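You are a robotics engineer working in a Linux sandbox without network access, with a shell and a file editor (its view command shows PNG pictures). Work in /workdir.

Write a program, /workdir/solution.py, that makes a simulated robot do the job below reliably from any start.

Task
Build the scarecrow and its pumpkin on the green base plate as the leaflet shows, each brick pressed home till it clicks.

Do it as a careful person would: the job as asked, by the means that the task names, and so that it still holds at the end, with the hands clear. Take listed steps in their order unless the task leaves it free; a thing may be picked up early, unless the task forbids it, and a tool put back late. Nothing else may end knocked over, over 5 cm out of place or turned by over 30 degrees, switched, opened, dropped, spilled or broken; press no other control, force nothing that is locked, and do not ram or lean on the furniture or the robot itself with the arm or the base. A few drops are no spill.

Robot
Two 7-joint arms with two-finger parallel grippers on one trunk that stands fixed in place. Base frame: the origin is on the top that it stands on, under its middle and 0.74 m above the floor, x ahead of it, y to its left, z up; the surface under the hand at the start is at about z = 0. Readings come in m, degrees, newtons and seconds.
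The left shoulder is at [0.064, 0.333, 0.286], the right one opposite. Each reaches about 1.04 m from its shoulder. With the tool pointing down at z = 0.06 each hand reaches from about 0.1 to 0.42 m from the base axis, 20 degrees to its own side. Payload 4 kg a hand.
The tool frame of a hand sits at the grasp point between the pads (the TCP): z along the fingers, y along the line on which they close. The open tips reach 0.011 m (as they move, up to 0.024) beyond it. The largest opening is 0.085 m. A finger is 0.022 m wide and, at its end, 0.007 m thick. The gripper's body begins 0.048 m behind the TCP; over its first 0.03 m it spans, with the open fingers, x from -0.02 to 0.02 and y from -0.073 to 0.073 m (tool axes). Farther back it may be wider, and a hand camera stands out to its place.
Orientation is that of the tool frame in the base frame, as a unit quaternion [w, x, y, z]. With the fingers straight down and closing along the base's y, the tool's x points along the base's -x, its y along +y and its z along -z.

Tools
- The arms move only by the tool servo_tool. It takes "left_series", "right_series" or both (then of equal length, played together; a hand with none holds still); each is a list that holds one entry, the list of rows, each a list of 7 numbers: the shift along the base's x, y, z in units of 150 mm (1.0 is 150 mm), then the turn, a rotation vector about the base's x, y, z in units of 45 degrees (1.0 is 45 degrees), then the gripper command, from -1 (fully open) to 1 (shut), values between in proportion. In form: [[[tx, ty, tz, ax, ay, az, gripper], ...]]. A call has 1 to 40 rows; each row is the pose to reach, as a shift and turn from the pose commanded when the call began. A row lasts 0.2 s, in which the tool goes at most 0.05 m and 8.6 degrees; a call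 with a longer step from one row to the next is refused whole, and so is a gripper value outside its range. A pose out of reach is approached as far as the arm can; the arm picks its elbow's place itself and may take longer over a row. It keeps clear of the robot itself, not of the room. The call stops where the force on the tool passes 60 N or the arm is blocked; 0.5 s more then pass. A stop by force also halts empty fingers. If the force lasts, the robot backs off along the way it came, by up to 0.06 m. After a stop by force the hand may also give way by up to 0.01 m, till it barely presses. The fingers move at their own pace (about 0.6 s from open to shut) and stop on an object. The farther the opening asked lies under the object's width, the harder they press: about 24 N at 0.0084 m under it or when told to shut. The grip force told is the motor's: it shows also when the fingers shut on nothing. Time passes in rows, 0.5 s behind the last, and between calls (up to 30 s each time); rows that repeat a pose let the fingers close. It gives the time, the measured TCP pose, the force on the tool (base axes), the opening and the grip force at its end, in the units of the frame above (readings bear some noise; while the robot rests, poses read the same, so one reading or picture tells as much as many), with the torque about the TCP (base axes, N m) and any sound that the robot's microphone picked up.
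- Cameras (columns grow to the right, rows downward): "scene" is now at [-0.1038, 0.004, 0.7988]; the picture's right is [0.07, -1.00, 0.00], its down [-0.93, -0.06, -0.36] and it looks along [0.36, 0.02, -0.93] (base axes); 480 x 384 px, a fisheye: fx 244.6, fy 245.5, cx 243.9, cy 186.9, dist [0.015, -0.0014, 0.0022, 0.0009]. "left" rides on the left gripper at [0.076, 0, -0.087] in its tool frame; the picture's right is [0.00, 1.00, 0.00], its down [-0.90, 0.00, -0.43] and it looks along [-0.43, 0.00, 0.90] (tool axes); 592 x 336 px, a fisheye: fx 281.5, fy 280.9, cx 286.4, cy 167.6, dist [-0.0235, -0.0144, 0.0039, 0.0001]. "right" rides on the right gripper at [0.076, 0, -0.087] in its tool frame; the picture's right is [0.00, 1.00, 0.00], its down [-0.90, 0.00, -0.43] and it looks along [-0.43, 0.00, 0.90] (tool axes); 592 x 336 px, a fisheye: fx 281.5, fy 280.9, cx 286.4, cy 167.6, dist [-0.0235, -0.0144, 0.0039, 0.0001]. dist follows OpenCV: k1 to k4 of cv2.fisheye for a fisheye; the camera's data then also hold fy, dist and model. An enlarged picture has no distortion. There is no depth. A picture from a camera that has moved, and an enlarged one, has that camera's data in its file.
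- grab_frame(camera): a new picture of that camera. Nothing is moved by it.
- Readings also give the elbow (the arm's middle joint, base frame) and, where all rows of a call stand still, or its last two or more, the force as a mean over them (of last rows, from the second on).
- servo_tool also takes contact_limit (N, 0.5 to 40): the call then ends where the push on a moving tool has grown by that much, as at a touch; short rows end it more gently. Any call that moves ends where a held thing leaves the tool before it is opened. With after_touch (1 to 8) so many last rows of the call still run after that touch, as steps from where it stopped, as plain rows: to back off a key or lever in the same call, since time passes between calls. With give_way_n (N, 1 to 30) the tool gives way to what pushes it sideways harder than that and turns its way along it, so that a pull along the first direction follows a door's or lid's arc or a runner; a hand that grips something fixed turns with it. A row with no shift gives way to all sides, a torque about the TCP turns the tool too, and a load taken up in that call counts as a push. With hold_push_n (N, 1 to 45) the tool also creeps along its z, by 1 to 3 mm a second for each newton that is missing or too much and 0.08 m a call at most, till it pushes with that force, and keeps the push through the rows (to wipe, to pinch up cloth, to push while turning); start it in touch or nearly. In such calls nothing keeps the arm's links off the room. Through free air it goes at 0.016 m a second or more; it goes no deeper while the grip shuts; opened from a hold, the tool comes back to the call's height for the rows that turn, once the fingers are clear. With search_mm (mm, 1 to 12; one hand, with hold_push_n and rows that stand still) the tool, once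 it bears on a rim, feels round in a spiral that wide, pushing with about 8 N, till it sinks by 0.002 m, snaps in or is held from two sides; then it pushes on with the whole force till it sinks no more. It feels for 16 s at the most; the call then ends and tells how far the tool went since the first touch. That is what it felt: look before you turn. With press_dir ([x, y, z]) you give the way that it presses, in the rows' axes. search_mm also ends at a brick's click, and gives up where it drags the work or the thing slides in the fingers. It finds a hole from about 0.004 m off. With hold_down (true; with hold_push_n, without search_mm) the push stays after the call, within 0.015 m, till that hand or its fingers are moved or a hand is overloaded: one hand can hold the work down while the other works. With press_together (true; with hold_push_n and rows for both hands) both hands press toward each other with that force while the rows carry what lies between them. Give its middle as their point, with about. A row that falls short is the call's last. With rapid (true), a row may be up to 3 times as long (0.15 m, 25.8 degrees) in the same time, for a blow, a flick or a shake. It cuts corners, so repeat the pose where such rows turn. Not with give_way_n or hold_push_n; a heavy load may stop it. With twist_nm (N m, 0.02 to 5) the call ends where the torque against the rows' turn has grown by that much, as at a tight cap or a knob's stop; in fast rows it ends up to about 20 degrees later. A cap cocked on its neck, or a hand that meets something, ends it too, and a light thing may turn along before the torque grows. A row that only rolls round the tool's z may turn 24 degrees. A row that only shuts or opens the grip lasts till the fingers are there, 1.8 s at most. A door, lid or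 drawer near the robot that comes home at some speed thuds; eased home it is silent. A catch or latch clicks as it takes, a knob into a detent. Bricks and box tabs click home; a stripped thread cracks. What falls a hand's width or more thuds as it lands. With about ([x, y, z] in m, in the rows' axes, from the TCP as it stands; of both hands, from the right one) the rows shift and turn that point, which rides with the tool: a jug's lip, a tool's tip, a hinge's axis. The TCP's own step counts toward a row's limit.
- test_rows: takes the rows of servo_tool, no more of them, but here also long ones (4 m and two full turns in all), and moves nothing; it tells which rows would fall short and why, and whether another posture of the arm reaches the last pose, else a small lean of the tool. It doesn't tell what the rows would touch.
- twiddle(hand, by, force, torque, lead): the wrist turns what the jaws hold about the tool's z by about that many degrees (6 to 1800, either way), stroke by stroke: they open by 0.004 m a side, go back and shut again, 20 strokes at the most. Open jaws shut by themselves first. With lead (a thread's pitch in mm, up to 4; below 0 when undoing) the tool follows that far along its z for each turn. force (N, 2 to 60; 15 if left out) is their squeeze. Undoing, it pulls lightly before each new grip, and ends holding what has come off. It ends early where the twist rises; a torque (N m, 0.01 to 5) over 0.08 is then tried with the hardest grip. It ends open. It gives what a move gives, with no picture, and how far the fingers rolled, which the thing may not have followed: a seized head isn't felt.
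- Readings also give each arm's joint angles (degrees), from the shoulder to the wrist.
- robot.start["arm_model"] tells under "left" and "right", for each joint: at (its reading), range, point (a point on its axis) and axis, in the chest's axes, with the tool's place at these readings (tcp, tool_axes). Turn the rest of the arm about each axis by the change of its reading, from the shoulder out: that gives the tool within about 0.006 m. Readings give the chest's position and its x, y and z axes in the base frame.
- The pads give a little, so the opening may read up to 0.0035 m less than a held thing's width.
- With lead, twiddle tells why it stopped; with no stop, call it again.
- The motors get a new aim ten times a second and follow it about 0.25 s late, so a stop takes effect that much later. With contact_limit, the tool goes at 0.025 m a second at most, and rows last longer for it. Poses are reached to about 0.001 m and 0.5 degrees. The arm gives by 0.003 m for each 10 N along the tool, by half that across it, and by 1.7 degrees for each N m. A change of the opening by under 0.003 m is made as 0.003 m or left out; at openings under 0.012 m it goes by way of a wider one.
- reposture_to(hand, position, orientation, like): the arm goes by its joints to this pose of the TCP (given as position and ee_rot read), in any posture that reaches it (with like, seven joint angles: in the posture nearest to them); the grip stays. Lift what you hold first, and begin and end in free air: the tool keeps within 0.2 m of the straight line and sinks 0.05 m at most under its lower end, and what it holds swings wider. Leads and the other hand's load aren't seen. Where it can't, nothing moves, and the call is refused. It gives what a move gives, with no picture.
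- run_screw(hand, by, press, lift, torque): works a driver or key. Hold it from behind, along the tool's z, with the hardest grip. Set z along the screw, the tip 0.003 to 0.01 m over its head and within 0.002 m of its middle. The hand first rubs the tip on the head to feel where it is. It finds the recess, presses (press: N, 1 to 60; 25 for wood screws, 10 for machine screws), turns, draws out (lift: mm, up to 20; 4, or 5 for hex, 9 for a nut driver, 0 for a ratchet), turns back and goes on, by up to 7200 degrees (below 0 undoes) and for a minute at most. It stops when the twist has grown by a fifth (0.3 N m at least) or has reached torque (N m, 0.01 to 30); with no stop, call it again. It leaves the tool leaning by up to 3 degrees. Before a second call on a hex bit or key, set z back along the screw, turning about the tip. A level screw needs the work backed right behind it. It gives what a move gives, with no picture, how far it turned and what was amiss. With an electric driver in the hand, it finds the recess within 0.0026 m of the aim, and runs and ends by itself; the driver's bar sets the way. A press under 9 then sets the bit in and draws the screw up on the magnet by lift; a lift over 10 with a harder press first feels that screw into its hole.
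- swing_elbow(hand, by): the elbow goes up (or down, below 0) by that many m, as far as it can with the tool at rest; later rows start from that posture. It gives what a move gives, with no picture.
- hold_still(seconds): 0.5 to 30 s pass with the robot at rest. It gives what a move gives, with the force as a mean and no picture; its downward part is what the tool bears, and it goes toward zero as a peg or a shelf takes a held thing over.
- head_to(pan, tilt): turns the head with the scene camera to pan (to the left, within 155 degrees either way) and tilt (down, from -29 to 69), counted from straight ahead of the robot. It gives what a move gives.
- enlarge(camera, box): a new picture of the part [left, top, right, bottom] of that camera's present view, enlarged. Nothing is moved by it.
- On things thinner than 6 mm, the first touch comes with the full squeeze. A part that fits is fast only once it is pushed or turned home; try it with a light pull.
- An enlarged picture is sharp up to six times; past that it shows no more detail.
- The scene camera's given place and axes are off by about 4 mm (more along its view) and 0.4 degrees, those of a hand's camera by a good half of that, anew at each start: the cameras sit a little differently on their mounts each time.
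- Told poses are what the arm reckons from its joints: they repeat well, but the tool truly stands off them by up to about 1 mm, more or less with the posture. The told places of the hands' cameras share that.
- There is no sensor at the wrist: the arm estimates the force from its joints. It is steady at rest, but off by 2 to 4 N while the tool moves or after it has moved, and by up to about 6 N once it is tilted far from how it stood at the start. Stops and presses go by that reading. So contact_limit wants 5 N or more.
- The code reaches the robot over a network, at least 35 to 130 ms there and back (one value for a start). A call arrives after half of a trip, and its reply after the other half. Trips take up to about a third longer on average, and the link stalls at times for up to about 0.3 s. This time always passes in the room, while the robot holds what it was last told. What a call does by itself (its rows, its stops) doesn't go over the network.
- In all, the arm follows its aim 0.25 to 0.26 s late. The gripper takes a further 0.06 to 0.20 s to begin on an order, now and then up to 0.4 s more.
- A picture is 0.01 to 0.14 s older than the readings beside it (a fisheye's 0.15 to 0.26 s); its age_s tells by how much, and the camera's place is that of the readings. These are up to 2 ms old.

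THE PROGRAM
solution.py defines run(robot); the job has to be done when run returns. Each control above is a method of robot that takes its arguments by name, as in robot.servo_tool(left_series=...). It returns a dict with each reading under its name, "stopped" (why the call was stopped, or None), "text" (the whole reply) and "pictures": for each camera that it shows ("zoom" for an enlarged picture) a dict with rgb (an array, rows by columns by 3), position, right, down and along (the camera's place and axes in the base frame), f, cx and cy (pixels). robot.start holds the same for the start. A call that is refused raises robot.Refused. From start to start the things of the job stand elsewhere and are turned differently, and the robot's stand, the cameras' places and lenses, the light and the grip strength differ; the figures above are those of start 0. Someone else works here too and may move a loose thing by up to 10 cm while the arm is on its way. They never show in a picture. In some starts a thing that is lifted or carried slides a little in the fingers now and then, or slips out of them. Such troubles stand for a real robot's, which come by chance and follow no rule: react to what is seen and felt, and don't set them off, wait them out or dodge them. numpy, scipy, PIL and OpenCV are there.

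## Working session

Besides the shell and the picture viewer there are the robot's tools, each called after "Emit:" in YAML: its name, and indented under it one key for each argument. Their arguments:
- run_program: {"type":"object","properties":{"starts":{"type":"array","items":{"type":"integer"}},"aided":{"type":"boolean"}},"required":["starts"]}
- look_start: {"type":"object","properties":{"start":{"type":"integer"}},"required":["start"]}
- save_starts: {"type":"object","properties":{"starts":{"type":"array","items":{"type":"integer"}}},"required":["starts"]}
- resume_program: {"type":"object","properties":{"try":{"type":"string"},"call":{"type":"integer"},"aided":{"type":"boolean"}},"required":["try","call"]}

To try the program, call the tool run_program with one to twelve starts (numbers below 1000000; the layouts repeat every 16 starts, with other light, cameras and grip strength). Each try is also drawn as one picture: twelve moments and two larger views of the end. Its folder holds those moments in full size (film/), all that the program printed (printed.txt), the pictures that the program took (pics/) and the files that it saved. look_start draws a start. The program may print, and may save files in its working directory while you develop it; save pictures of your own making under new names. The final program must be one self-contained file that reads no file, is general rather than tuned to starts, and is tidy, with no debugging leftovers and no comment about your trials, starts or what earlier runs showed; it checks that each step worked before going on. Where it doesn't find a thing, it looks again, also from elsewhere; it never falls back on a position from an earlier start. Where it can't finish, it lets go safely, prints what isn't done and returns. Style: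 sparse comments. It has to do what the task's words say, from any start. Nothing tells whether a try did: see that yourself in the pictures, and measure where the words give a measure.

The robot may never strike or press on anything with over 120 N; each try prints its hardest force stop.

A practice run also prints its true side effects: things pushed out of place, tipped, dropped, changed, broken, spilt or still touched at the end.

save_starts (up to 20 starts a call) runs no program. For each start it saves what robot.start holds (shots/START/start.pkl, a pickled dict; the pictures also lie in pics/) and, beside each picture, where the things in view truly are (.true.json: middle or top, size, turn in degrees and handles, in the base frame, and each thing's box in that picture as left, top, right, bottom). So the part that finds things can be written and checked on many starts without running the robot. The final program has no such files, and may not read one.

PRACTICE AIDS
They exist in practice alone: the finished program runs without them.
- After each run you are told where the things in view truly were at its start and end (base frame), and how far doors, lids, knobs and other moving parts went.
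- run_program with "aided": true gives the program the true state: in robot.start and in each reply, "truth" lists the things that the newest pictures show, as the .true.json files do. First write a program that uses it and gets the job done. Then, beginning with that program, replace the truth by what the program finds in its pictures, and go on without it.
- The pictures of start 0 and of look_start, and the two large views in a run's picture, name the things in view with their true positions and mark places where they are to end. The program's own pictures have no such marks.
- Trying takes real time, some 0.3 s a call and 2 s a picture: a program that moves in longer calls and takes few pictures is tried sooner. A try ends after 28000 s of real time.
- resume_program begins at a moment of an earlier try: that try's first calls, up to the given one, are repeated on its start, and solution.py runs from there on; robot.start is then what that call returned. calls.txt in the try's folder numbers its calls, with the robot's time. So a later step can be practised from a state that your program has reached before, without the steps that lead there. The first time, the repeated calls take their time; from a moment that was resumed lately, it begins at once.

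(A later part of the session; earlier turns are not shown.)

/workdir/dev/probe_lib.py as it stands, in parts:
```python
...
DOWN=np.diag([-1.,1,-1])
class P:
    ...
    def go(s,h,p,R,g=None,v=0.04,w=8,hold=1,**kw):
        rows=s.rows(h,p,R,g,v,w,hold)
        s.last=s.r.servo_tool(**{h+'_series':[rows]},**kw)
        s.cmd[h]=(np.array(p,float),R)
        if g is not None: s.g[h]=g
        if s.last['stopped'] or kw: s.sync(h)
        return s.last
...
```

View /tmp/a.png

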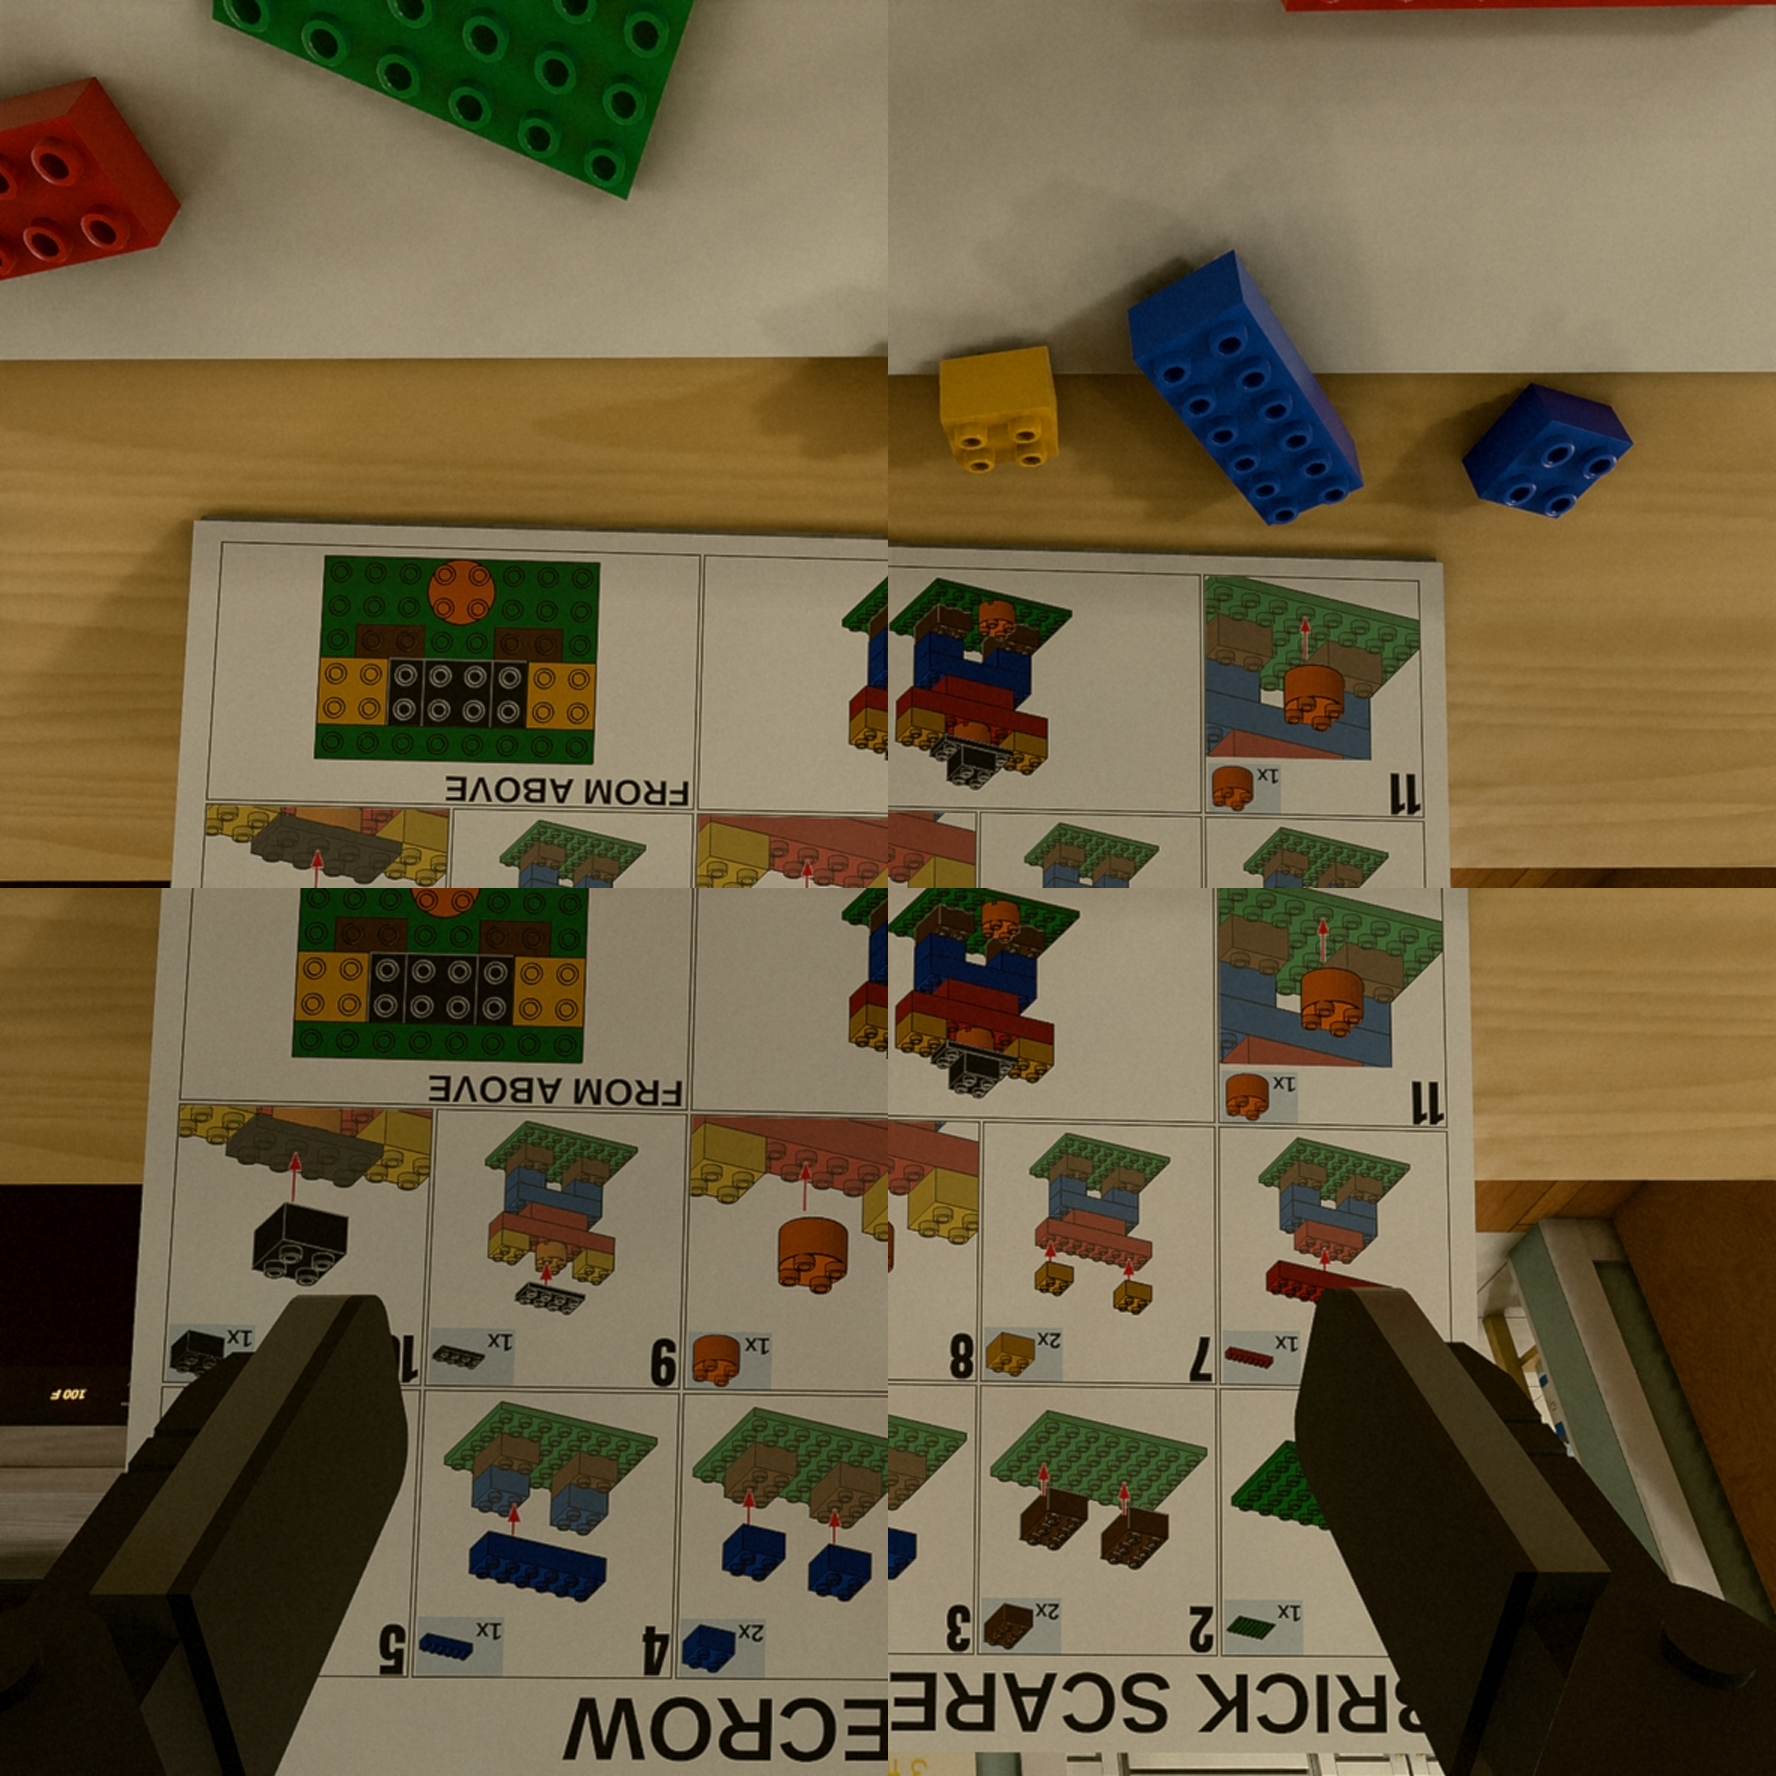

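```bash
cd /workdir; cat dev/probe_lib.py > solution.py; cat >> solution.py <<'EOF'
def run(robot):
    p=P(robot)
    R=Rot.from_euler('y',-30,degrees=True).as_matrix()@DOWN
    r=p.go('left',[0.31,-0.2,0.36],R)
    for box in ([170,120,400,300],[180,135,290,215],[270,135,380,215],[180,195,290,275],[270,195,380,275]):
        r=robot.enlarge(camera='left',box=box)
EOF
```

```text
(no output)
```

Emit:
run_program:
  starts: [6]

```text
start 6: the program ran to its end; ended at 2 s after 6 calls; force stops 0; side effects: none; picture: runs/003_start6/film.png
truly, at the start (base frame, m): green base plate middle [0.302, -0.267, 0.014], turned -25.0 degrees; brown two-by-three brick middle [0.137, -0.464, 0.012], turned -155.0 degrees; brown two-by-three brick middle [0.213, -0.397, 0.019], turned 163.0 degrees; blue two-by-two brick middle [0.458, 0.016, 0.012], turned -106.0 degrees; blue two-by-two brick middle [0.315, 0.128, 0.012], turned 167.0 degrees; blue two-by-six brick middle [0.433, -0.087, 0.02], turned -140.0 degrees; red two-by-four brick middle [0.375, -0.401, 0.021], turned 101.0 degrees; red two-by-eight brick middle [0.31, -0.048, 0.021], turned 90.0 degrees; yellow two-by-two brick middle [0.437, -0.163, 0.019], turned 15.0 degrees; yellow two-by-two brick middle [0.253, 0.062, 0.021], turned 48.0 degrees; orange round brick middle [0.081, -0.069, 0.012], turned -104.0 degrees; black two-by-four building plate middle [0.327, -0.553, 0.014], turned -57.0 degrees; black two-by-two brick middle [0.246, -0.573, 0.017], turned 155.0 degrees; orange round brick middle [0.105, 0.001, 0.012], turned 153.0 degrees; scarecrow leaflet middle [0.598, -0.208, 0.133], turned -92.0 degrees; orange t-shirt middle [0.317, -0.742, 0.033], its own corners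 (two of the hem, then the upper outer ends) [[0.262, -0.773, 0.006], [0.273, -0.707, 0.006], [0.298, -0.658, 0.008], [0.345, -0.766, 0.005]], the middle of its top edge [0.317, -0.68, 0.031], 21% lying open
truly, at the end (base frame, m): green base plate middle [0.302, -0.267, 0.014], turned -25.0 degrees; brown two-by-three brick middle [0.137, -0.464, 0.012], turned -155.0 degrees; brown two-by-three brick middle [0.213, -0.397, 0.019], turned 163.0 degrees; blue two-by-two brick middle [0.458, 0.016, 0.012], turned -106.0 degrees; blue two-by-two brick middle [0.315, 0.128, 0.012], turned 167.0 degrees; blue two-by-six brick middle [0.433, -0.087, 0.02], turned -140.0 degrees; red two-by-four brick middle [0.375, -0.401, 0.021], turned 101.0 degrees; red two-by-eight brick middle [0.31, -0.048, 0.021], turned 90.0 degrees; yellow two-by-two brick middle [0.437, -0.163, 0.019], turned 15.0 degrees; yellow two-by-two brick middle [0.253, 0.062, 0.021], turned 48.0 degrees; orange round brick middle [0.081, -0.069, 0.012], turned -104.0 degrees; black two-by-four building plate middle [0.327, -0.553, 0.014], turned -57.0 degrees; black two-by-two brick middle [0.246, -0.573, 0.017], turned 155.0 degrees; orange round brick middle [0.105, 0.001, 0.012], turned 153.0 degrees; orange t-shirt middle [0.317, -0.742, 0.033], its own corners (two of the hem, then the upper outer ends) [[0.262, -0.773, 0.006], [0.273, -0.707, 0.006], [0.298, -0.658, 0.008], [0.345, -0.766, 0.005]], the middle of its top edge [0.317, -0.68, 0.031], 21% lying open; small laundry bin middle [0.305, -0.735, 0.038], turned -90.0 degrees
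```

```bash
cd /workdir; python3 -c "
import cv2, numpy as np
d='runs/003_start6/pics/'
def L(i):
    im=cv2.imread(d+f'00{i}_zoom.png')[::-1,::-1]
    return np.clip(cv2.resize(im,None,fx=1.5,fy=1.5,interpolation=cv2.INTER_CUBIC)*1.5,0,255).astype('u1')
ims=[L(i) for i in (6,5,4,3)]
cv2.imwrite('/tmp/a.png',np.vstack([np.hstack(ims[:2]),np.hstack(ims[2:])]))
"
```

```text
(no output)
```

View /tmp/a.png

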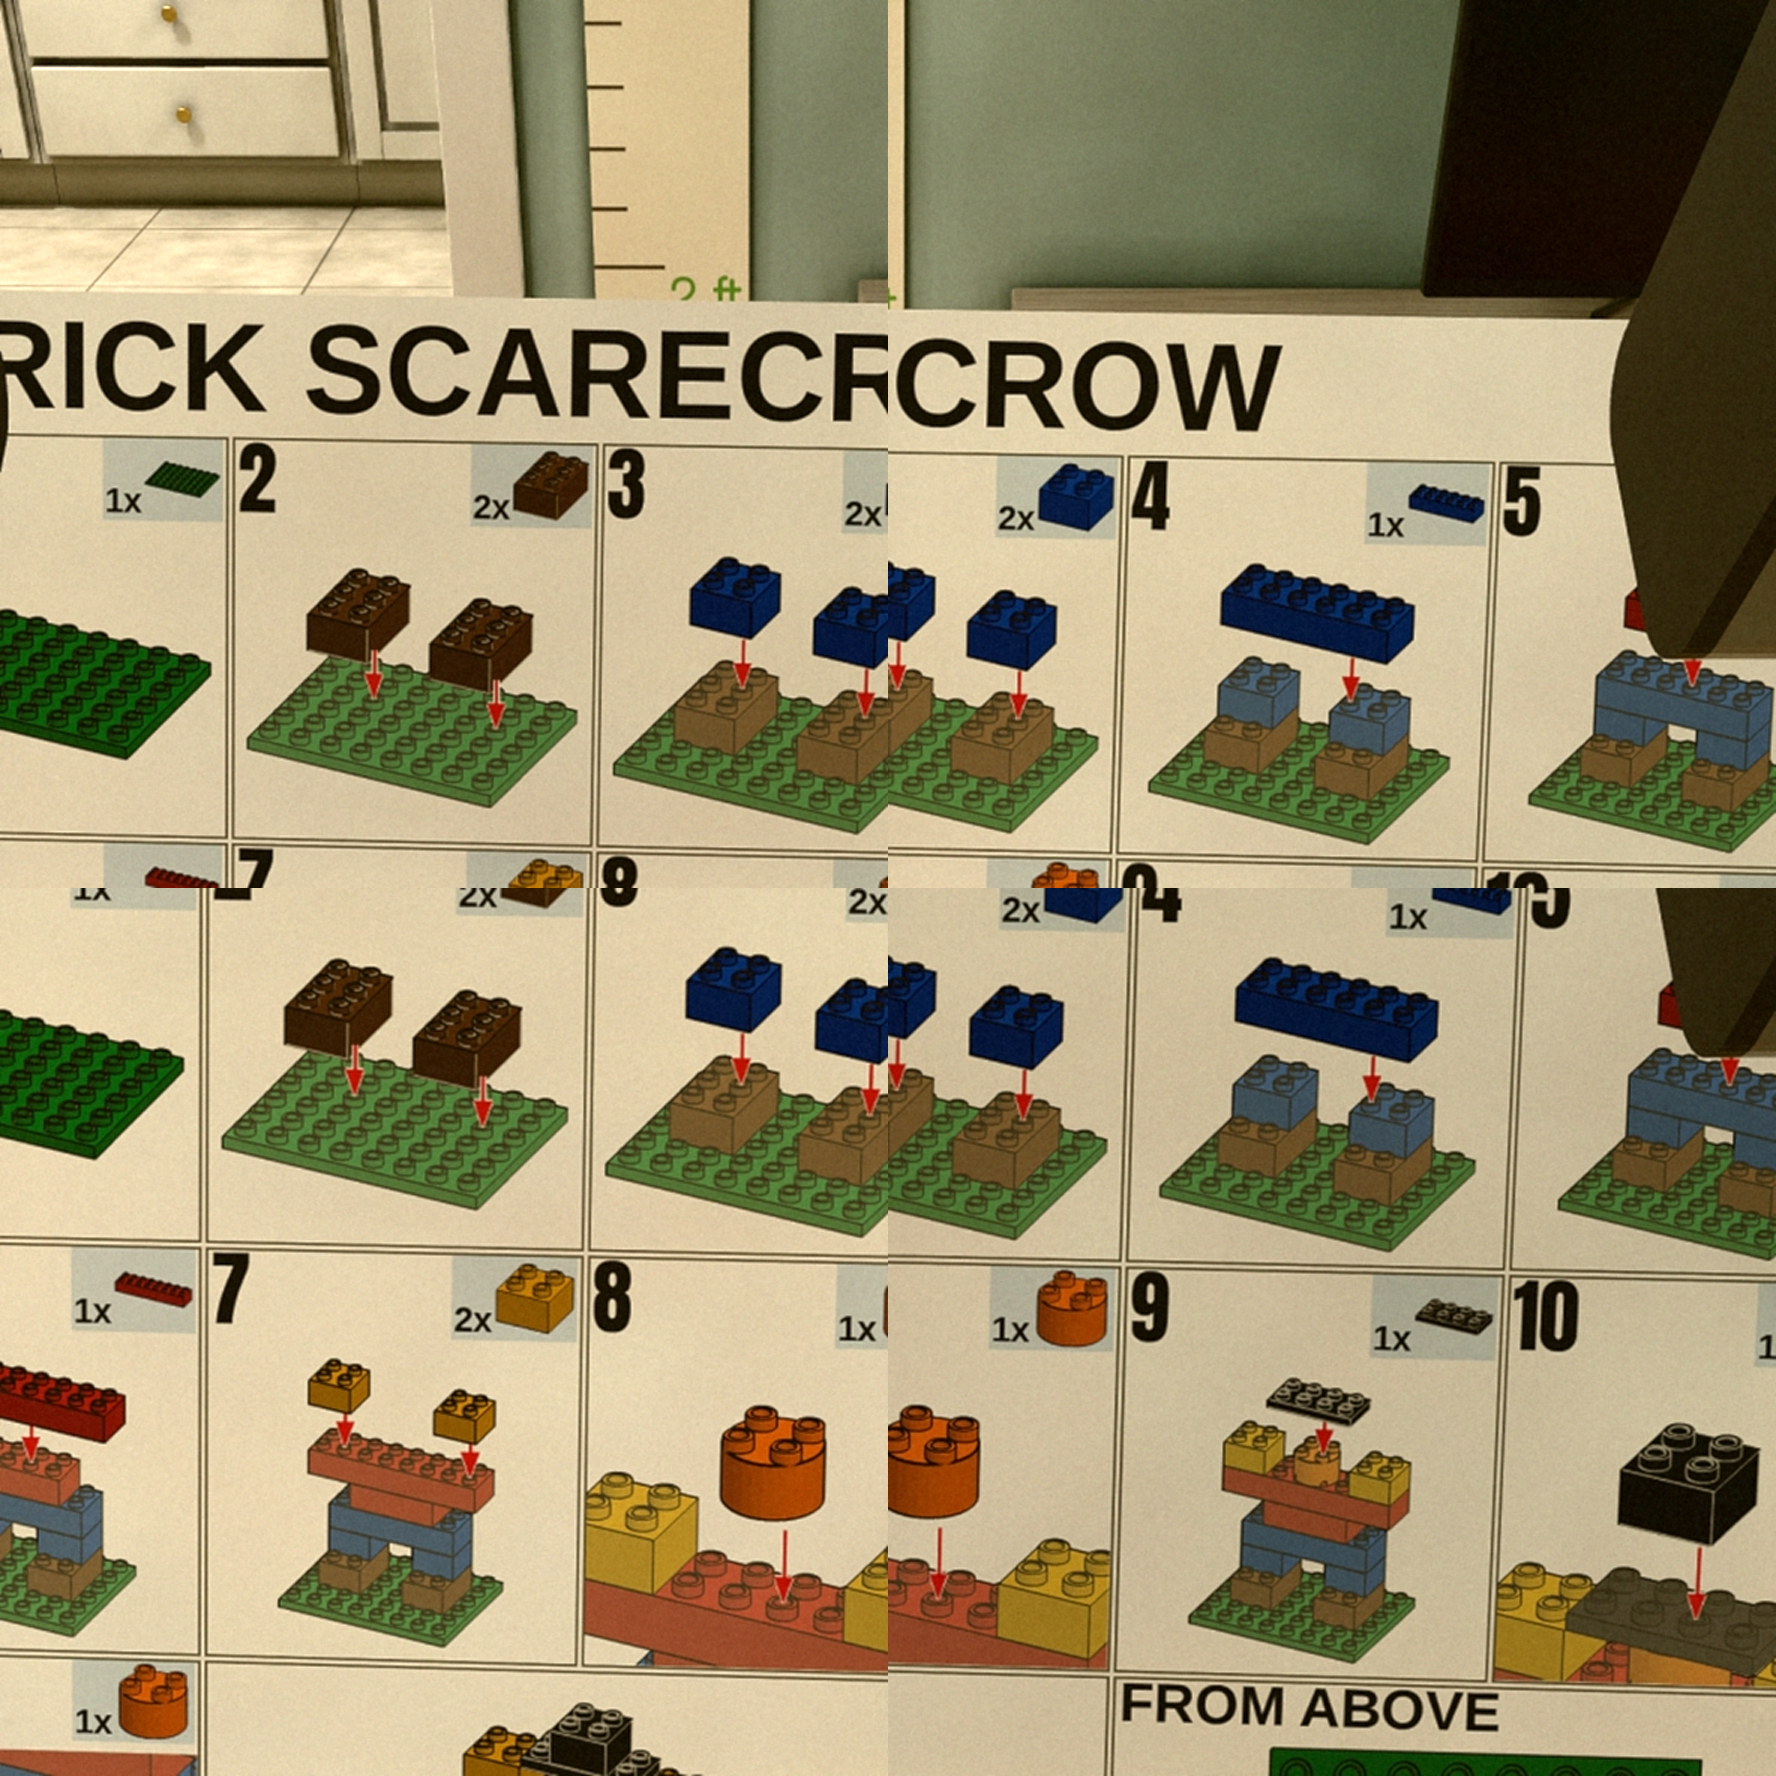

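Emit:
save_starts:
  starts: [16,17,18,19,24,29,38,1000,1013,5003]

```text
shots/16: start.pkl, pics/000_scene.true.json, pics/000_right.true.json, pics/000_left.true.json
shots/17: start.pkl, pics/000_scene.true.json, pics/000_right.true.json, pics/000_left.true.json
shots/18: start.pkl, pics/000_scene.true.json, pics/000_right.true.json, pics/000_left.true.json
shots/19: start.pkl, pics/000_scene.true.json, pics/000_right.true.json, pics/000_left.true.json
shots/24: start.pkl, pics/000_scene.true.json, pics/000_right.true.json, pics/000_left.true.json
shots/29: start.pkl, pics/000_scene.true.json, pics/000_right.true.json, pics/000_left.true.json
shots/38: start.pkl, pics/000_scene.true.json, pics/000_right.true.json, pics/000_left.true.json
shots/1000: start.pkl, pics/000_scene.true.json, pics/000_right.true.json, pics/000_left.true.json
shots/1013: start.pkl, pics/000_scene.true.json, pics/000_right.true.json, pics/000_left.true.json
shots/5003: start.pkl, pics/000_scene.true.json, pics/000_right.true.json, pics/000_left.true.json
```

```bash
cd /workdir; python3 -c "
import pickle, json, cv2, numpy as np
S=[16,17,18,19,24,29,38,1000,1013,5003]
for s in S:
  for k in (s%16,s):
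    d=pickle.load(open(f'shots/{k}/start.pkl','rb'))
    T=json.load(open(f'shots/{k}/pics/000_scene.true.json'))['things']
    print(k,d['left_position'],d['right_position'],d['head pan, tilt'],d['pictures']['scene']['f'],d['pictures']['left']['f'],T[0]['centre'],T[0]['yaw'],T[3]['centre'],T[3]['yaw'])
ims=[cv2.imread(f'shots/{s}/pics/000_scene.png') for s in S[:9]]
cv2.imwrite('/tmp/a.png',np.vstack([np.hstack(ims[i:i+3]) for i in (0,3,6)]))
for s in (0,2,11):
  for c in ('scene','left','right'):
    for t in json.load(open(f'shots/{s}/pics/000_{c}.true.json'))['things']:
        if 'bin' in t['name']: print(t)
"
```

```text
0 [0.4521, -0.084, 0.3009] [0.4409, -0.5596, 0.339] [4.0, 68.8] 244.6 281.5 [0.351, -0.178, 0.014] -174.0 [0.396, 0.022, 0.021] -100.0
16 [0.3742, -0.0365, 0.3491] [0.5024, -0.5712, 0.2511] [-21.2, 65.3] 244.6 281.5 [0.351, -0.178, 0.014] -174.0 [0.396, 0.022, 0.021] -100.0
1 [0.3746, -0.0354, 0.2727] [0.4217, -0.4641, 0.2984] [-41.5, 68.8] 244.6 281.5 [0.324, -0.221, 0.014] -78.0 [0.444, 0.049, 0.016] -2.0
17 [0.5429, -0.0205, 0.3348] [0.3545, -0.553, 0.3556] [-31.3, 68.8] 244.6 281.5 [0.324, -0.221, 0.014] -78.0 [0.444, 0.049, 0.016] -2.0
2 [0.5377, -0.0747, 0.3206] [0.425, -0.5802, 0.3037] [-27.8, 60.0] 244.6 281.5 [0.323, -0.24, 0.014] 93.0 [0.453, 0.035, 0.016] 152.0
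18 [0.3716, -0.0609, 0.3351] [0.3698, -0.5067, 0.3277] [-6.6, 52.4] 244.6 281.5 [0.323, -0.24, 0.014] 93.0 [0.453, 0.035, 0.016] 152.0
3 [0.4158, 0.4569, 0.3521] [0.3734, 0.0464, 0.2755] [10.4, 60.5] 244.6 281.5 [0.324, 0.092, 0.014] -26.0 [0.361, 0.338, 0.021] -95.0
19 [0.4716, 0.4556, 0.3542] [0.3748, 0.0331, 0.3375] [38.4, 68.8] 244.6 281.5 [0.324, 0.092, 0.014] -26.0 [0.361, 0.338, 0.021] -95.0
8 [0.4525, 0.0817, 0.3144] [0.4991, -0.3359, 0.2442] [5.7, 56.3] 244.6 281.5 [0.402, -0.08, 0.014] -2.0 [0.225, 0.076, 0.021] 172.0
24 [0.5395, 0.065, 0.2874] [0.4992, -0.3352, 0.2441] [-38.7, 68.8] 244.6 281.5 [0.402, -0.08, 0.014] -2.0 [0.225, 0.076, 0.021] 172.0
13 [0.4431, 0.1234, 0.3243] [0.3806, -0.2583, 0.3478] [1.4, 43.5] 244.6 281.5 [0.475, -0.003, 0.014] -121.0 [0.27, 0.04, 0.021] 52.0
29 [0.4322, 0.1571, 0.3547] [0.4473, -0.3095, 0.3254] [-1.1, 65.0] 244.6 281.5 [0.475, -0.003, 0.014] -121.0 [0.27, 0.04, 0.021] 52.0
6 [0.4533, -0.0752, 0.3551] [0.5052, -0.5578, 0.2468] [3.4, 56.0] 244.6 281.5 [0.302, -0.267, 0.014] -25.0 [0.458, 0.016, 0.012] -106.0
38 [0.3692, -0.0729, 0.3434] [0.4105, -0.4898, 0.3013] [-34.1, 68.8] 244.6 281.5 [0.302, -0.267, 0.014] -26.0 [0.458, 0.016, 0.012] -106.0
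8 [0.4525, 0.0817, 0.3144] [0.4991, -0.3359, 0.2442] [5.7, 56.3] 244.6 281.5 [0.402, -0.08, 0.014] -2.0 [0.225, 0.076, 0.021] 172.0
1000 [0.5368, 0.0818, 0.3384] [0.499, -0.3354, 0.2441] [-42.7, 52.2] 244.6 281.5 [0.402, -0.08, 0.014] -2.0 [0.225, 0.076, 0.021] 172.0
5 [0.3743, -0.0394, 0.246] [0.5117, -0.5588, 0.2602] [-36.4, 54.9] 244.6 281.5 [0.333, -0.207, 0.014] 120.0 [0.44, 0.0, 0.018] -37.0
1013 [0.3766, -0.0056, 0.2658] [0.4399, -0.5926, 0.3016] [-5.2, 68.8] 244.6 281.5 [0.333, -0.207, 0.014] 120.0 [0.44, 0.0, 0.018] -37.0
11 [0.3748, -0.0286, 0.2465] [0.4511, -0.6024, 0.2578] [-36.2, 55.8] 244.6 281.5 [0.314, -0.255, 0.014] -48.0 [0.31, 0.073, 0.021] -32.0
5003 [0.4521, -0.0876, 0.2771] [0.4732, -0.5764, 0.2715] [-34.5, 54.0] 244.6 281.5 [0.314, -0.255, 0.014] -48.0 [0.31, 0.073, 0.021] -32.0
{'name': 'small laundry bin', 'centre': [0.305, -0.735, 0.038], 'size': [0.23, 0.21, 0.075], 'yaw': -90.0, 'tilt': 0, 'foot_top_z': [0.0, 0.075], 'box': [283, 124, 350, 174]}
{'name': 'small laundry bin', 'centre': [0.305, -0.735, 0.038], 'size': [0.23, 0.21, 0.075], 'yaw': -90.0, 'tilt': 0, 'foot_top_z': [0.0, 0.075], 'box': [-18, 60, 15, 161]}
{'name': 'small laundry bin', 'centre': [0.305, -0.735, 0.038], 'size': [0.23, 0.21, 0.075], 'yaw': -90.0, 'tilt': 0, 'foot_top_z': [0.0, 0.075], 'box': [32, -109, 277, 106]}
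```

View /tmp/a.png

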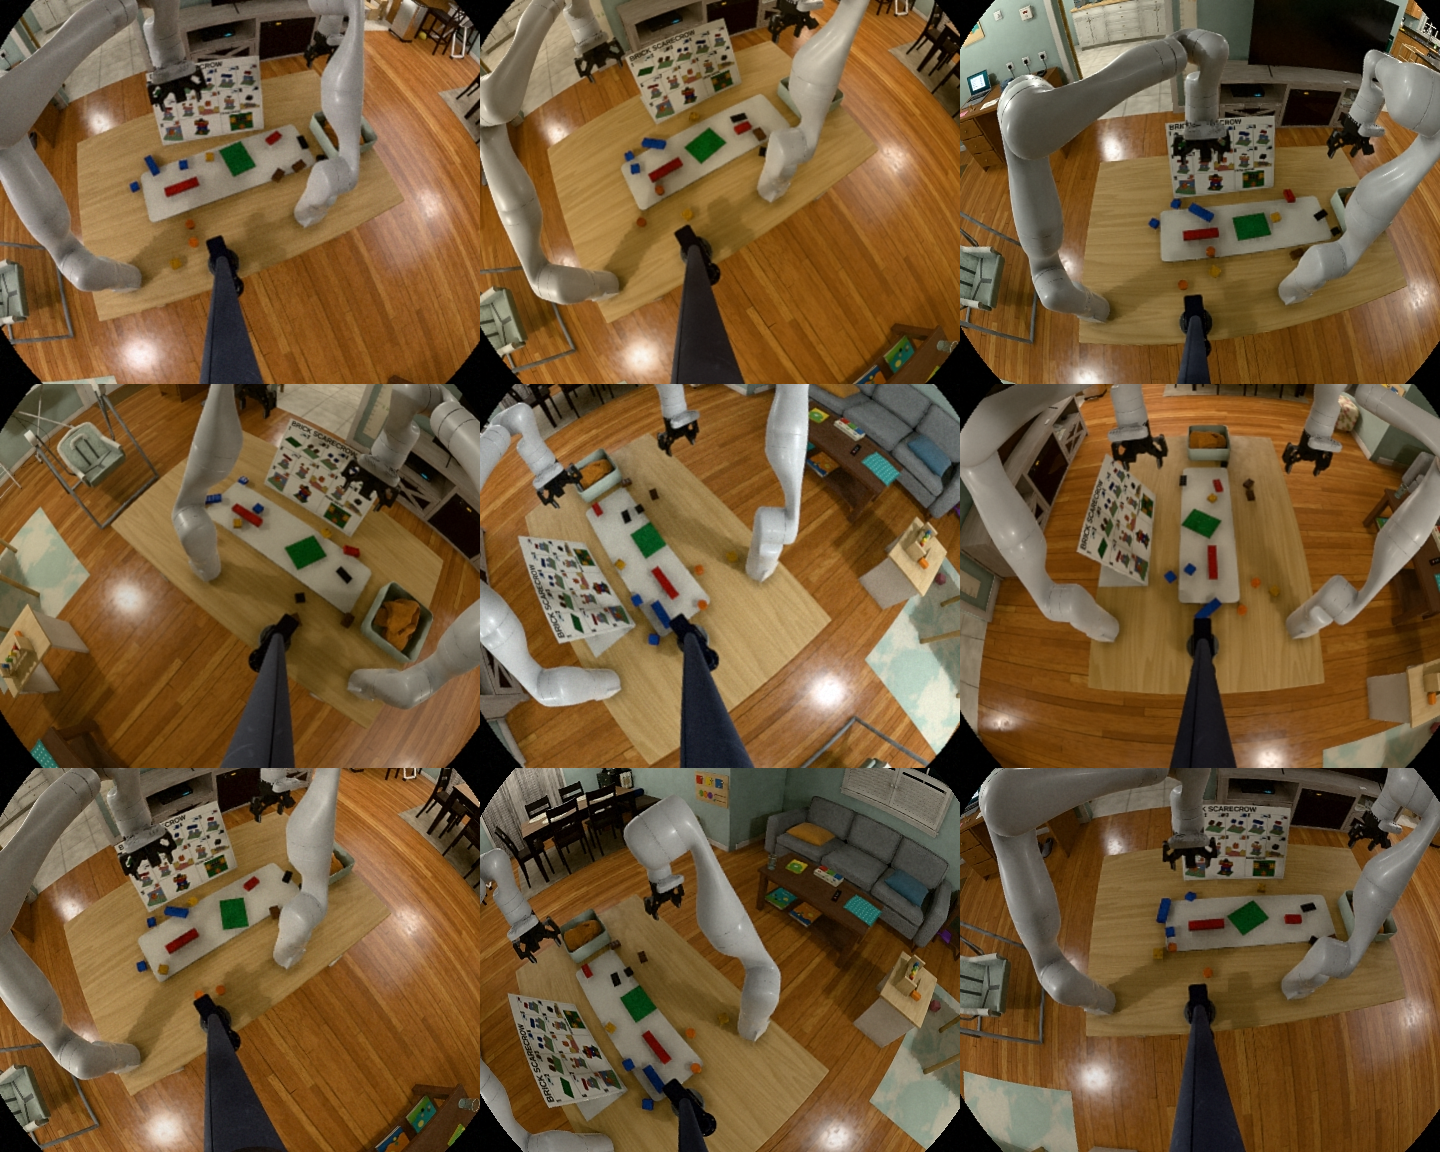

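```bash
cd /workdir; cat > dev/probe_lib.py <<'EOF'
import numpy as np, cv2, pickle, time
from scipy.spatial.transform import Rotation as Rot
def q2R(q): return Rot.from_quat([q[1],q[2],q[3],q[0]]).as_matrix()
def R2q(R):
    x,y,z,w=Rot.from_matrix(R).as_quat(); return [w,x,y,z]
def Rz(a): return Rot.from_euler('z',a,degrees=True).as_matrix()
def Ry(a): return Rot.from_euler('y',a,degrees=True).as_matrix()
DOWN=np.diag([-1.,1,-1])
BASE={'left':np.array([.06,.33]),'right':np.array([.06,-.33])}
def wrap(a): return (a+180)%360-180
def split(R):
    z=R[:,2]; ax=np.cross([0,0,-1.],z); s=np.linalg.norm(ax)
    sw=ax/s*np.arctan2(s,-z[2]) if s>1e-9 else np.zeros(3)
    M=Rot.from_rotvec(-sw).as_matrix()@R@DOWN
    return sw,np.degrees(np.arctan2(M[1,0],M[0,0]))
def join(sw,psi): return Rot.from_rotvec(sw).as_matrix()@Rz(psi)@DOWN
def gcmd(w): return float(np.clip(1-2*w/0.085,-1,1))
class P:
    def __init__(s,robot):
        s.r=robot; s.last=robot.start; s.log=[]
        s.cmd={h:(np.array(s.last[h+'_position']),q2R(s.last[h+'_ee_rot'])) for h in('left','right')}
        s.g={h:gcmd(s.last[h+'_width']) if s.last[h+'_grasp_force']<5 else 1. for h in('left','right')}
    def az(s,h,p):
        d=p[:2]-BASE[h]; return np.degrees(np.arctan2(d[1],d[0]))
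    def go(s,h,p,R,g=None,v=0.045,w=8,hold=1,**kw):
        p=np.array(p,float); p0,R0=s.cmd[h]; g=s.g[h] if g is None else g
        sw0,ps0=split(R0); sw1,ps1=split(R)
        q7=s.last[h+'_joint angles'][6]*(-1 if h=='left' else 1)
        ph0=q7+wrap(ps0+180-s.az(h,p0)-q7); ph1=wrap(ps1+180-s.az(h,p))
        dps=ph1-ph0+s.az(h,p)-s.az(h,p0)
        if abs(wrap(dps))<15: dps=wrap(dps)
        n=int(max(1,np.ceil(np.linalg.norm(p-p0)/v),np.ceil(np.hypot(abs(dps),np.degrees(np.linalg.norm(sw1-sw0)))*1.05/w)))
        rows=[];prev=np.zeros(3)
        for k in list(range(1,n+1))+[n]*hold:
            Rk=join(sw0+(sw1-sw0)*k/n,ps0+dps*k/n)
            rv=Rot.from_matrix(Rk@R0.T).as_rotvec(degrees=True)
            rows.append((p0+(p-p0)*k/n,Rk))
        while rows:
            part,rows=rows[:20] if abs(dps)>150 else rows[:40],rows[20:] if abs(dps)>150 else rows[40:]
            p0,R0=s.cmd[h]
            rr=[[float(x) for x in (*((a-p0)/.15),*(Rot.from_matrix(b@R0.T).as_rotvec(degrees=True)/45),g)] for a,b in part]
            s.last=s.r.servo_tool(**{h+'_series':[rr]},**kw)
            s.cmd[h]=part[-1]; s.g[h]=g
            if s.last['stopped'] or kw:
                s.sync(h); break
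        return s.last
    def sync(s,h):
        s.cmd[h]=(np.array(s.last[h+'_position']),q2R(s.last[h+'_ee_rot']))
    def say(s,h,tag=''):
        L=s.last; o='right' if h=='left' else 'left'
        extra=[l for l in L['text'].split('\n') if not l.startswith(('time','left_','right_','chest','head','left joints','right joints'))]
        print(tag,'t',L['time'],'p',L[h+'_position'],'err',np.round((np.array(L[h+'_position'])-s.cmd[h][0])*1e3,1),np.round(Rot.from_matrix(q2R(L[h+'_ee_rot'])@s.cmd[h][1].T).as_rotvec(degrees=True),2),'F',L[h+'_wrist_force'],'w',L[h+'_width'],L[h+'_grasp_force'],'q',L[h+'_joint angles'],L['stopped'] or '',extra or '')
    def zoom(s,h,pt,rad,tag):
        L=s.last; R=q2R(L[h+'_ee_rot']); p=np.array(L[h+'_position'])
        c=R.T@(np.array(pt)-p)-[0.076,0,-0.087]
        x,y,z=c[1],c@[-.9026,0,-.4305],c@[-.4305,0,.9026]
        r=np.hypot(x,y); th=np.arctan2(r,z); k=281.5*th*(1-.0235*th**2-.0144*th**4)/max(r,1e-9)
        u,v=286.4+k*x,167.6+k*y; hw=281.5*rad/np.linalg.norm(c)
        r=s.r.enlarge(camera=h,box=[int(max(0,u-hw)),int(max(0,v-hw)),int(min(591,u+hw)),int(min(335,v+hw))])
        s.log.append(dict(tag=tag,hand=h,pic=r['pictures']['zoom'],truth=r.get('truth'),read={k:v for k,v in L.items() if k not in('pictures','truth','text')}))
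    def dump(s): pickle.dump(s.log,open('log.pkl','wb'))
EOF
cat dev/probe_lib.py > solution.py; cat >> solution.py <<'EOF'
def run(robot):
    p=P(robot); T=robot.start['truth']; h='right'
    t0=time.time()
    p.go('left',[0.35,0.55,0.4],DOWN); p.say('left')
    pl=T[0]; c=np.array(pl['centre'])
    for psi,z in ((-180,.1),(-90,.1),(0,.1),(0,.18),(-240,.14)):
        p.go(h,[c[0],c[1],z],Rz(psi)@DOWN,hold=2); p.say(h,'plate')
        p.zoom(h,c,0.085,'plate')
    print(time.time()-t0)
    for i in (2,12,11,6,8,3,7,13,9):
        t=T[i]; c=np.array(t['centre'])
        az=p.az(h,c)
        psi=min([t['yaw'],t['yaw']+180],key=lambda a:abs(wrap(a+180-az)))
        p.go(h,[c[0],c[1],c[2]+0.085],Rz(psi)@DOWN,hold=2); p.say(h,t['name'])
        p.zoom(h,c,max(t['size'])/2+0.025,t['name'])
    print(time.time()-t0)
    for i,u in ((12,-0.032),(2,0.032)):
        t=T[i]; c=np.array(t['centre']); az=p.az(h,c)
        psi=min([t['yaw'],t['yaw']+180],key=lambda a:abs(wrap(a+180-az)))
        R=Rz(psi)@DOWN; zt=t['foot_top_z'][0]+0.0192
        p.go(h,[c[0],c[1],0.11],R,g=gcmd(0.05),hold=2); p.say(h,'above')
        p.go(h,[c[0],c[1],zt+0.010],R,v=0.02,hold=2); p.say(h,'down')
        p.zoom(h,c,0.04,'before close')
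        p.go(h,[c[0],c[1],zt+0.010],R,g=1,hold=0); p.say(h,'closed')
        p.go(h,[c[0],c[1],0.11],R,hold=2); p.say(h,'lifted')
        p.zoom(h,[c[0],c[1],0.09],0.04,'held')
        R=Rz(pl['yaw']+90+180)@DOWN
        c=np.array(pl['centre'])+Rz(pl['yaw'])@[u,0.016 if i==12 else 0.008,0]
        zt=0.009+0.0064+0.0192+0.010
        p.go(h,[c[0],c[1],0.11],R,hold=2); p.say(h,'over')
        p.go(h,[c[0],c[1],zt+0.015],R,hold=2); p.say(h,'hover')
        p.zoom(h,[c[0],c[1],0.025],0.06,'hover')
        p.go(h,[c[0],c[1],zt-0.002],R,v=0.003,hold=0,contact_limit=6); p.say(h,'touch')
        for k in range(5):
            a,b=p.cmd[h]
            p.go(h,a-[0,0,0.002],b,hold=2); p.say(h,'push')
        p.zoom(h,[c[0],c[1],0.025],0.06,'pushed')
        a,b=p.cmd[h]
        p.go(h,[c[0],c[1],zt+0.001],b,hold=2); p.say(h,'relax')
        p.go(h,[c[0],c[1],zt+0.001],b,g=gcmd(0.045),hold=0); p.say(h,'open')
        p.go(h,[c[0],c[1],0.11],b,hold=2); p.say(h,'up')
        p.zoom(h,[c[0],c[1],0.025],0.07,'after')
    print(time.time()-t0)
    p.dump()
EOF
```

```text
(no output)
```

Emit:
run_program:
  starts: [8]
  aided: true

```text
start 8: the program ran to its end; ended at 95 s after 71 calls; force stops 0; side effects: none; picture: runs/005_start8/film.png
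truly, at the start (base frame, m): green base plate middle [0.402, -0.08, 0.014], turned -2.0 degrees; brown two-by-three brick middle [0.728, -0.146, 0.017], turned -93.0 degrees; brown two-by-three brick middle [0.579, -0.21, 0.012], turned -16.0 degrees; blue two-by-two brick middle [0.225, 0.076, 0.021], turned 172.0 degrees; blue two-by-two brick middle [0.079, 0.103, 0.016], turned 135.0 degrees; blue two-by-six brick middle [0.13, 0.032, 0.021], turned 178.0 degrees; red two-by-four brick middle [0.684, 0.025, 0.021], turned -1.0 degrees; red two-by-eight brick middle [0.215, -0.038, 0.021], turned -179.0 degrees; yellow two-by-two brick middle [0.381, 0.059, 0.021], turned -72.0 degrees; yellow two-by-two brick middle [0.149, -0.281, 0.012], turned 71.0 degrees; orange round brick middle [0.073, -0.094, 0.021], turned -147.0 degrees; black two-by-four building plate middle [0.558, -0.062, 0.014], turned 169.0 degrees; black two-by-two brick middle [0.547, -0.124, 0.021], turned 178.0 degrees; orange round brick middle [0.181, -0.16, 0.012], turned -30.0 degrees; scarecrow leaflet middle [0.368, 0.233, 0.133], turned 2.0 degrees; brick play board middle [0.397, -0.023, 0.005], turned 0.0 degrees
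truly, at the end (base frame, m): green base plate middle [0.403, -0.08, 0.014], turned -2.0 degrees; brown two-by-three brick middle [0.728, -0.146, 0.017], turned -93.0 degrees; brown two-by-three brick middle [0.435, -0.071, 0.031], turned 88.0 degrees; blue two-by-two brick middle [0.225, 0.076, 0.021], turned 172.0 degrees; blue two-by-two brick middle [0.079, 0.103, 0.016], turned 136.0 degrees; blue two-by-six brick middle [0.13, 0.032, 0.021], turned 178.0 degrees; red two-by-four brick middle [0.684, 0.025, 0.021], turned -1.0 degrees; red two-by-eight brick middle [0.215, -0.038, 0.021], turned -179.0 degrees; yellow two-by-two brick middle [0.382, 0.058, 0.021], turned -72.0 degrees; yellow two-by-two brick middle [0.149, -0.281, 0.012], turned 71.0 degrees; orange round brick middle [0.074, -0.094, 0.021], turned -147.0 degrees; black two-by-four building plate middle [0.559, -0.062, 0.014], turned 169.0 degrees; black two-by-two brick middle [0.547, -0.124, 0.021], turned 178.0 degrees; orange round brick middle [0.181, -0.16, 0.012], turned -30.0 degrees; brick play board middle [0.398, -0.023, 0.005], turned 0.0 degrees; scarecrow leaflet middle [0.368, 0.233, 0.133], turned 2.0 degrees
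[0.02 0.11 0.02] F [-0.7, 0.1, -0.6] w 0.0505 0.0 q [-11.2, 58.0, -44.9, 86.3, 46.4, 55.6, -63.4]  
closed t 76.8 p [0.5793, -0.2094, 0.0288] err [ 0.3  0.6 -0.4] [0.02 0.11 0.02] F [-0.7, 0.1, -0.6] w 0.0316 25.4 q [-11.2, 58.0, -44.9, 86.3, 46.4, 55.6, -63.4]  
lifted t 78.2 p [0.579, -0.2095, 0.1102] err [0.  0.5 0.2] [0.02 0.11 0.02] F [-0.2, 0.0, -2.1] w 0.0316 25.6 q [-12.9, 51.6, -49.3, 83.0, 41.0, 64.5, -59.5]  
over t 82.0 p [0.4343, -0.0727, 0.1102] err [0.  0.4 0.2] [-0.16  0.   -0.11] F [0.6, 2.0, -0.1] w 0.0316 26.2 q [-4.3, 55.5, -70.7, 99.7, 56.7, 68.7, 5.0]  
hover t 83.3 p [0.4342, -0.0723, 0.0593] err [-0.1  0.8 -0.3] [-0.16  0.   -0.11] F [0.3, 1.2, 0.7] w 0.0316 26.1 q [-2.7, 59.8, -66.7, 102.2, 62.2, 63.9, 1.4]  
touch t 85.2 p [0.4345, -0.0722, 0.0485] err [0. 0. 0.] [0. 0. 0.] F [-1.9, 0.6, 0.1] w 0.0316 25.7 q [-2.2, 60.6, -65.4, 102.4, 63.1, 62.7, 0.8] stopped in row 6 (right hand): the force on the tool changed by as much as was asked; the commanded pose now lies on the row's line, as far along as the tool got ["stopped in row 6 (right hand): the force on the tool changed by as much as was asked; the commanded pose now lies on the row's line, as far along as the tool got"]
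push t 86.3 p [0.4348, -0.0721, 0.0485] err [0.3 0.1 2. ] [-0.  0.  0.] F [-2.6, -0.6, 4.6] w 0.0316 26.2 q [-2.1, 60.6, -65.3, 102.4, 63.1, 62.8, 0.9]  
push t 87.5 p [0.4349, -0.0722, 0.0485] err [0.4 0.  4. ] [-0.  0.  0.] F [-3.1, 0.9, 7.9] w 0.0316 25.9 q [-2.2, 60.6, -65.3, 102.4, 63.1, 62.7, 1.0]  
push t 88.6 p [0.4349, -0.0722, 0.0484] err [0.4 0.  5.9] [ 0.32 -0.01  0.  ] F [-3.8, 0.2, 12.0] w 0.0316 25.6 q [-2.3, 60.6, -65.4, 102.5, 63.1, 62.5, 1.0]  
push t 89.8 p [0.4349, -0.0722, 0.0484] err [0.4 0.  7.9] [ 0.16 -0.17  0.  ] F [-3.1, -2.0, 15.2] w 0.0316 25.9 q [-2.2, 60.5, -65.2, 102.6, 63.2, 62.4, 0.8]  
push t 90.9 p [0.435, -0.0721, 0.0483] err [0.5 0.1 9.8] [ 0.16 -0.17  0.  ] F [-4.1, -1.7, 20.0] w 0.0316 25.4 q [-2.2, 60.5, -65.2, 102.6, 63.3, 62.3, 0.7]  
relax t 92.1 p [0.435, -0.0721, 0.0483] err [0.7 1.  2.7] [ 0.16 -0.17  0.  ] F [-1.3, 0.8, 5.6] w 0.0316 26.0 q [-2.2, 60.4, -65.1, 102.6, 63.2, 62.3, 0.8]  
open t 93.5 p [0.4351, -0.0723, 0.0482] err [0.8 0.8 2.6] [ 0.16 -0.17  0.  ] F [-1.1, 0.8, -0.3] w 0.0456 0.0 q [-2.2, 60.3, -65.1, 102.7, 63.2, 62.2, 0.8]  
up t 94.8 p [0.4343, -0.0735, 0.11] err [ 0.  -0.4  0. ] [ 0.24  0.08 -0.  ] F [-1.3, 0.4, -1.2] w 0.0456 0.2 q [-4.4, 55.3, -70.4, 99.8, 56.4, 68.3, 5.3]  
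112.84652638435364
```

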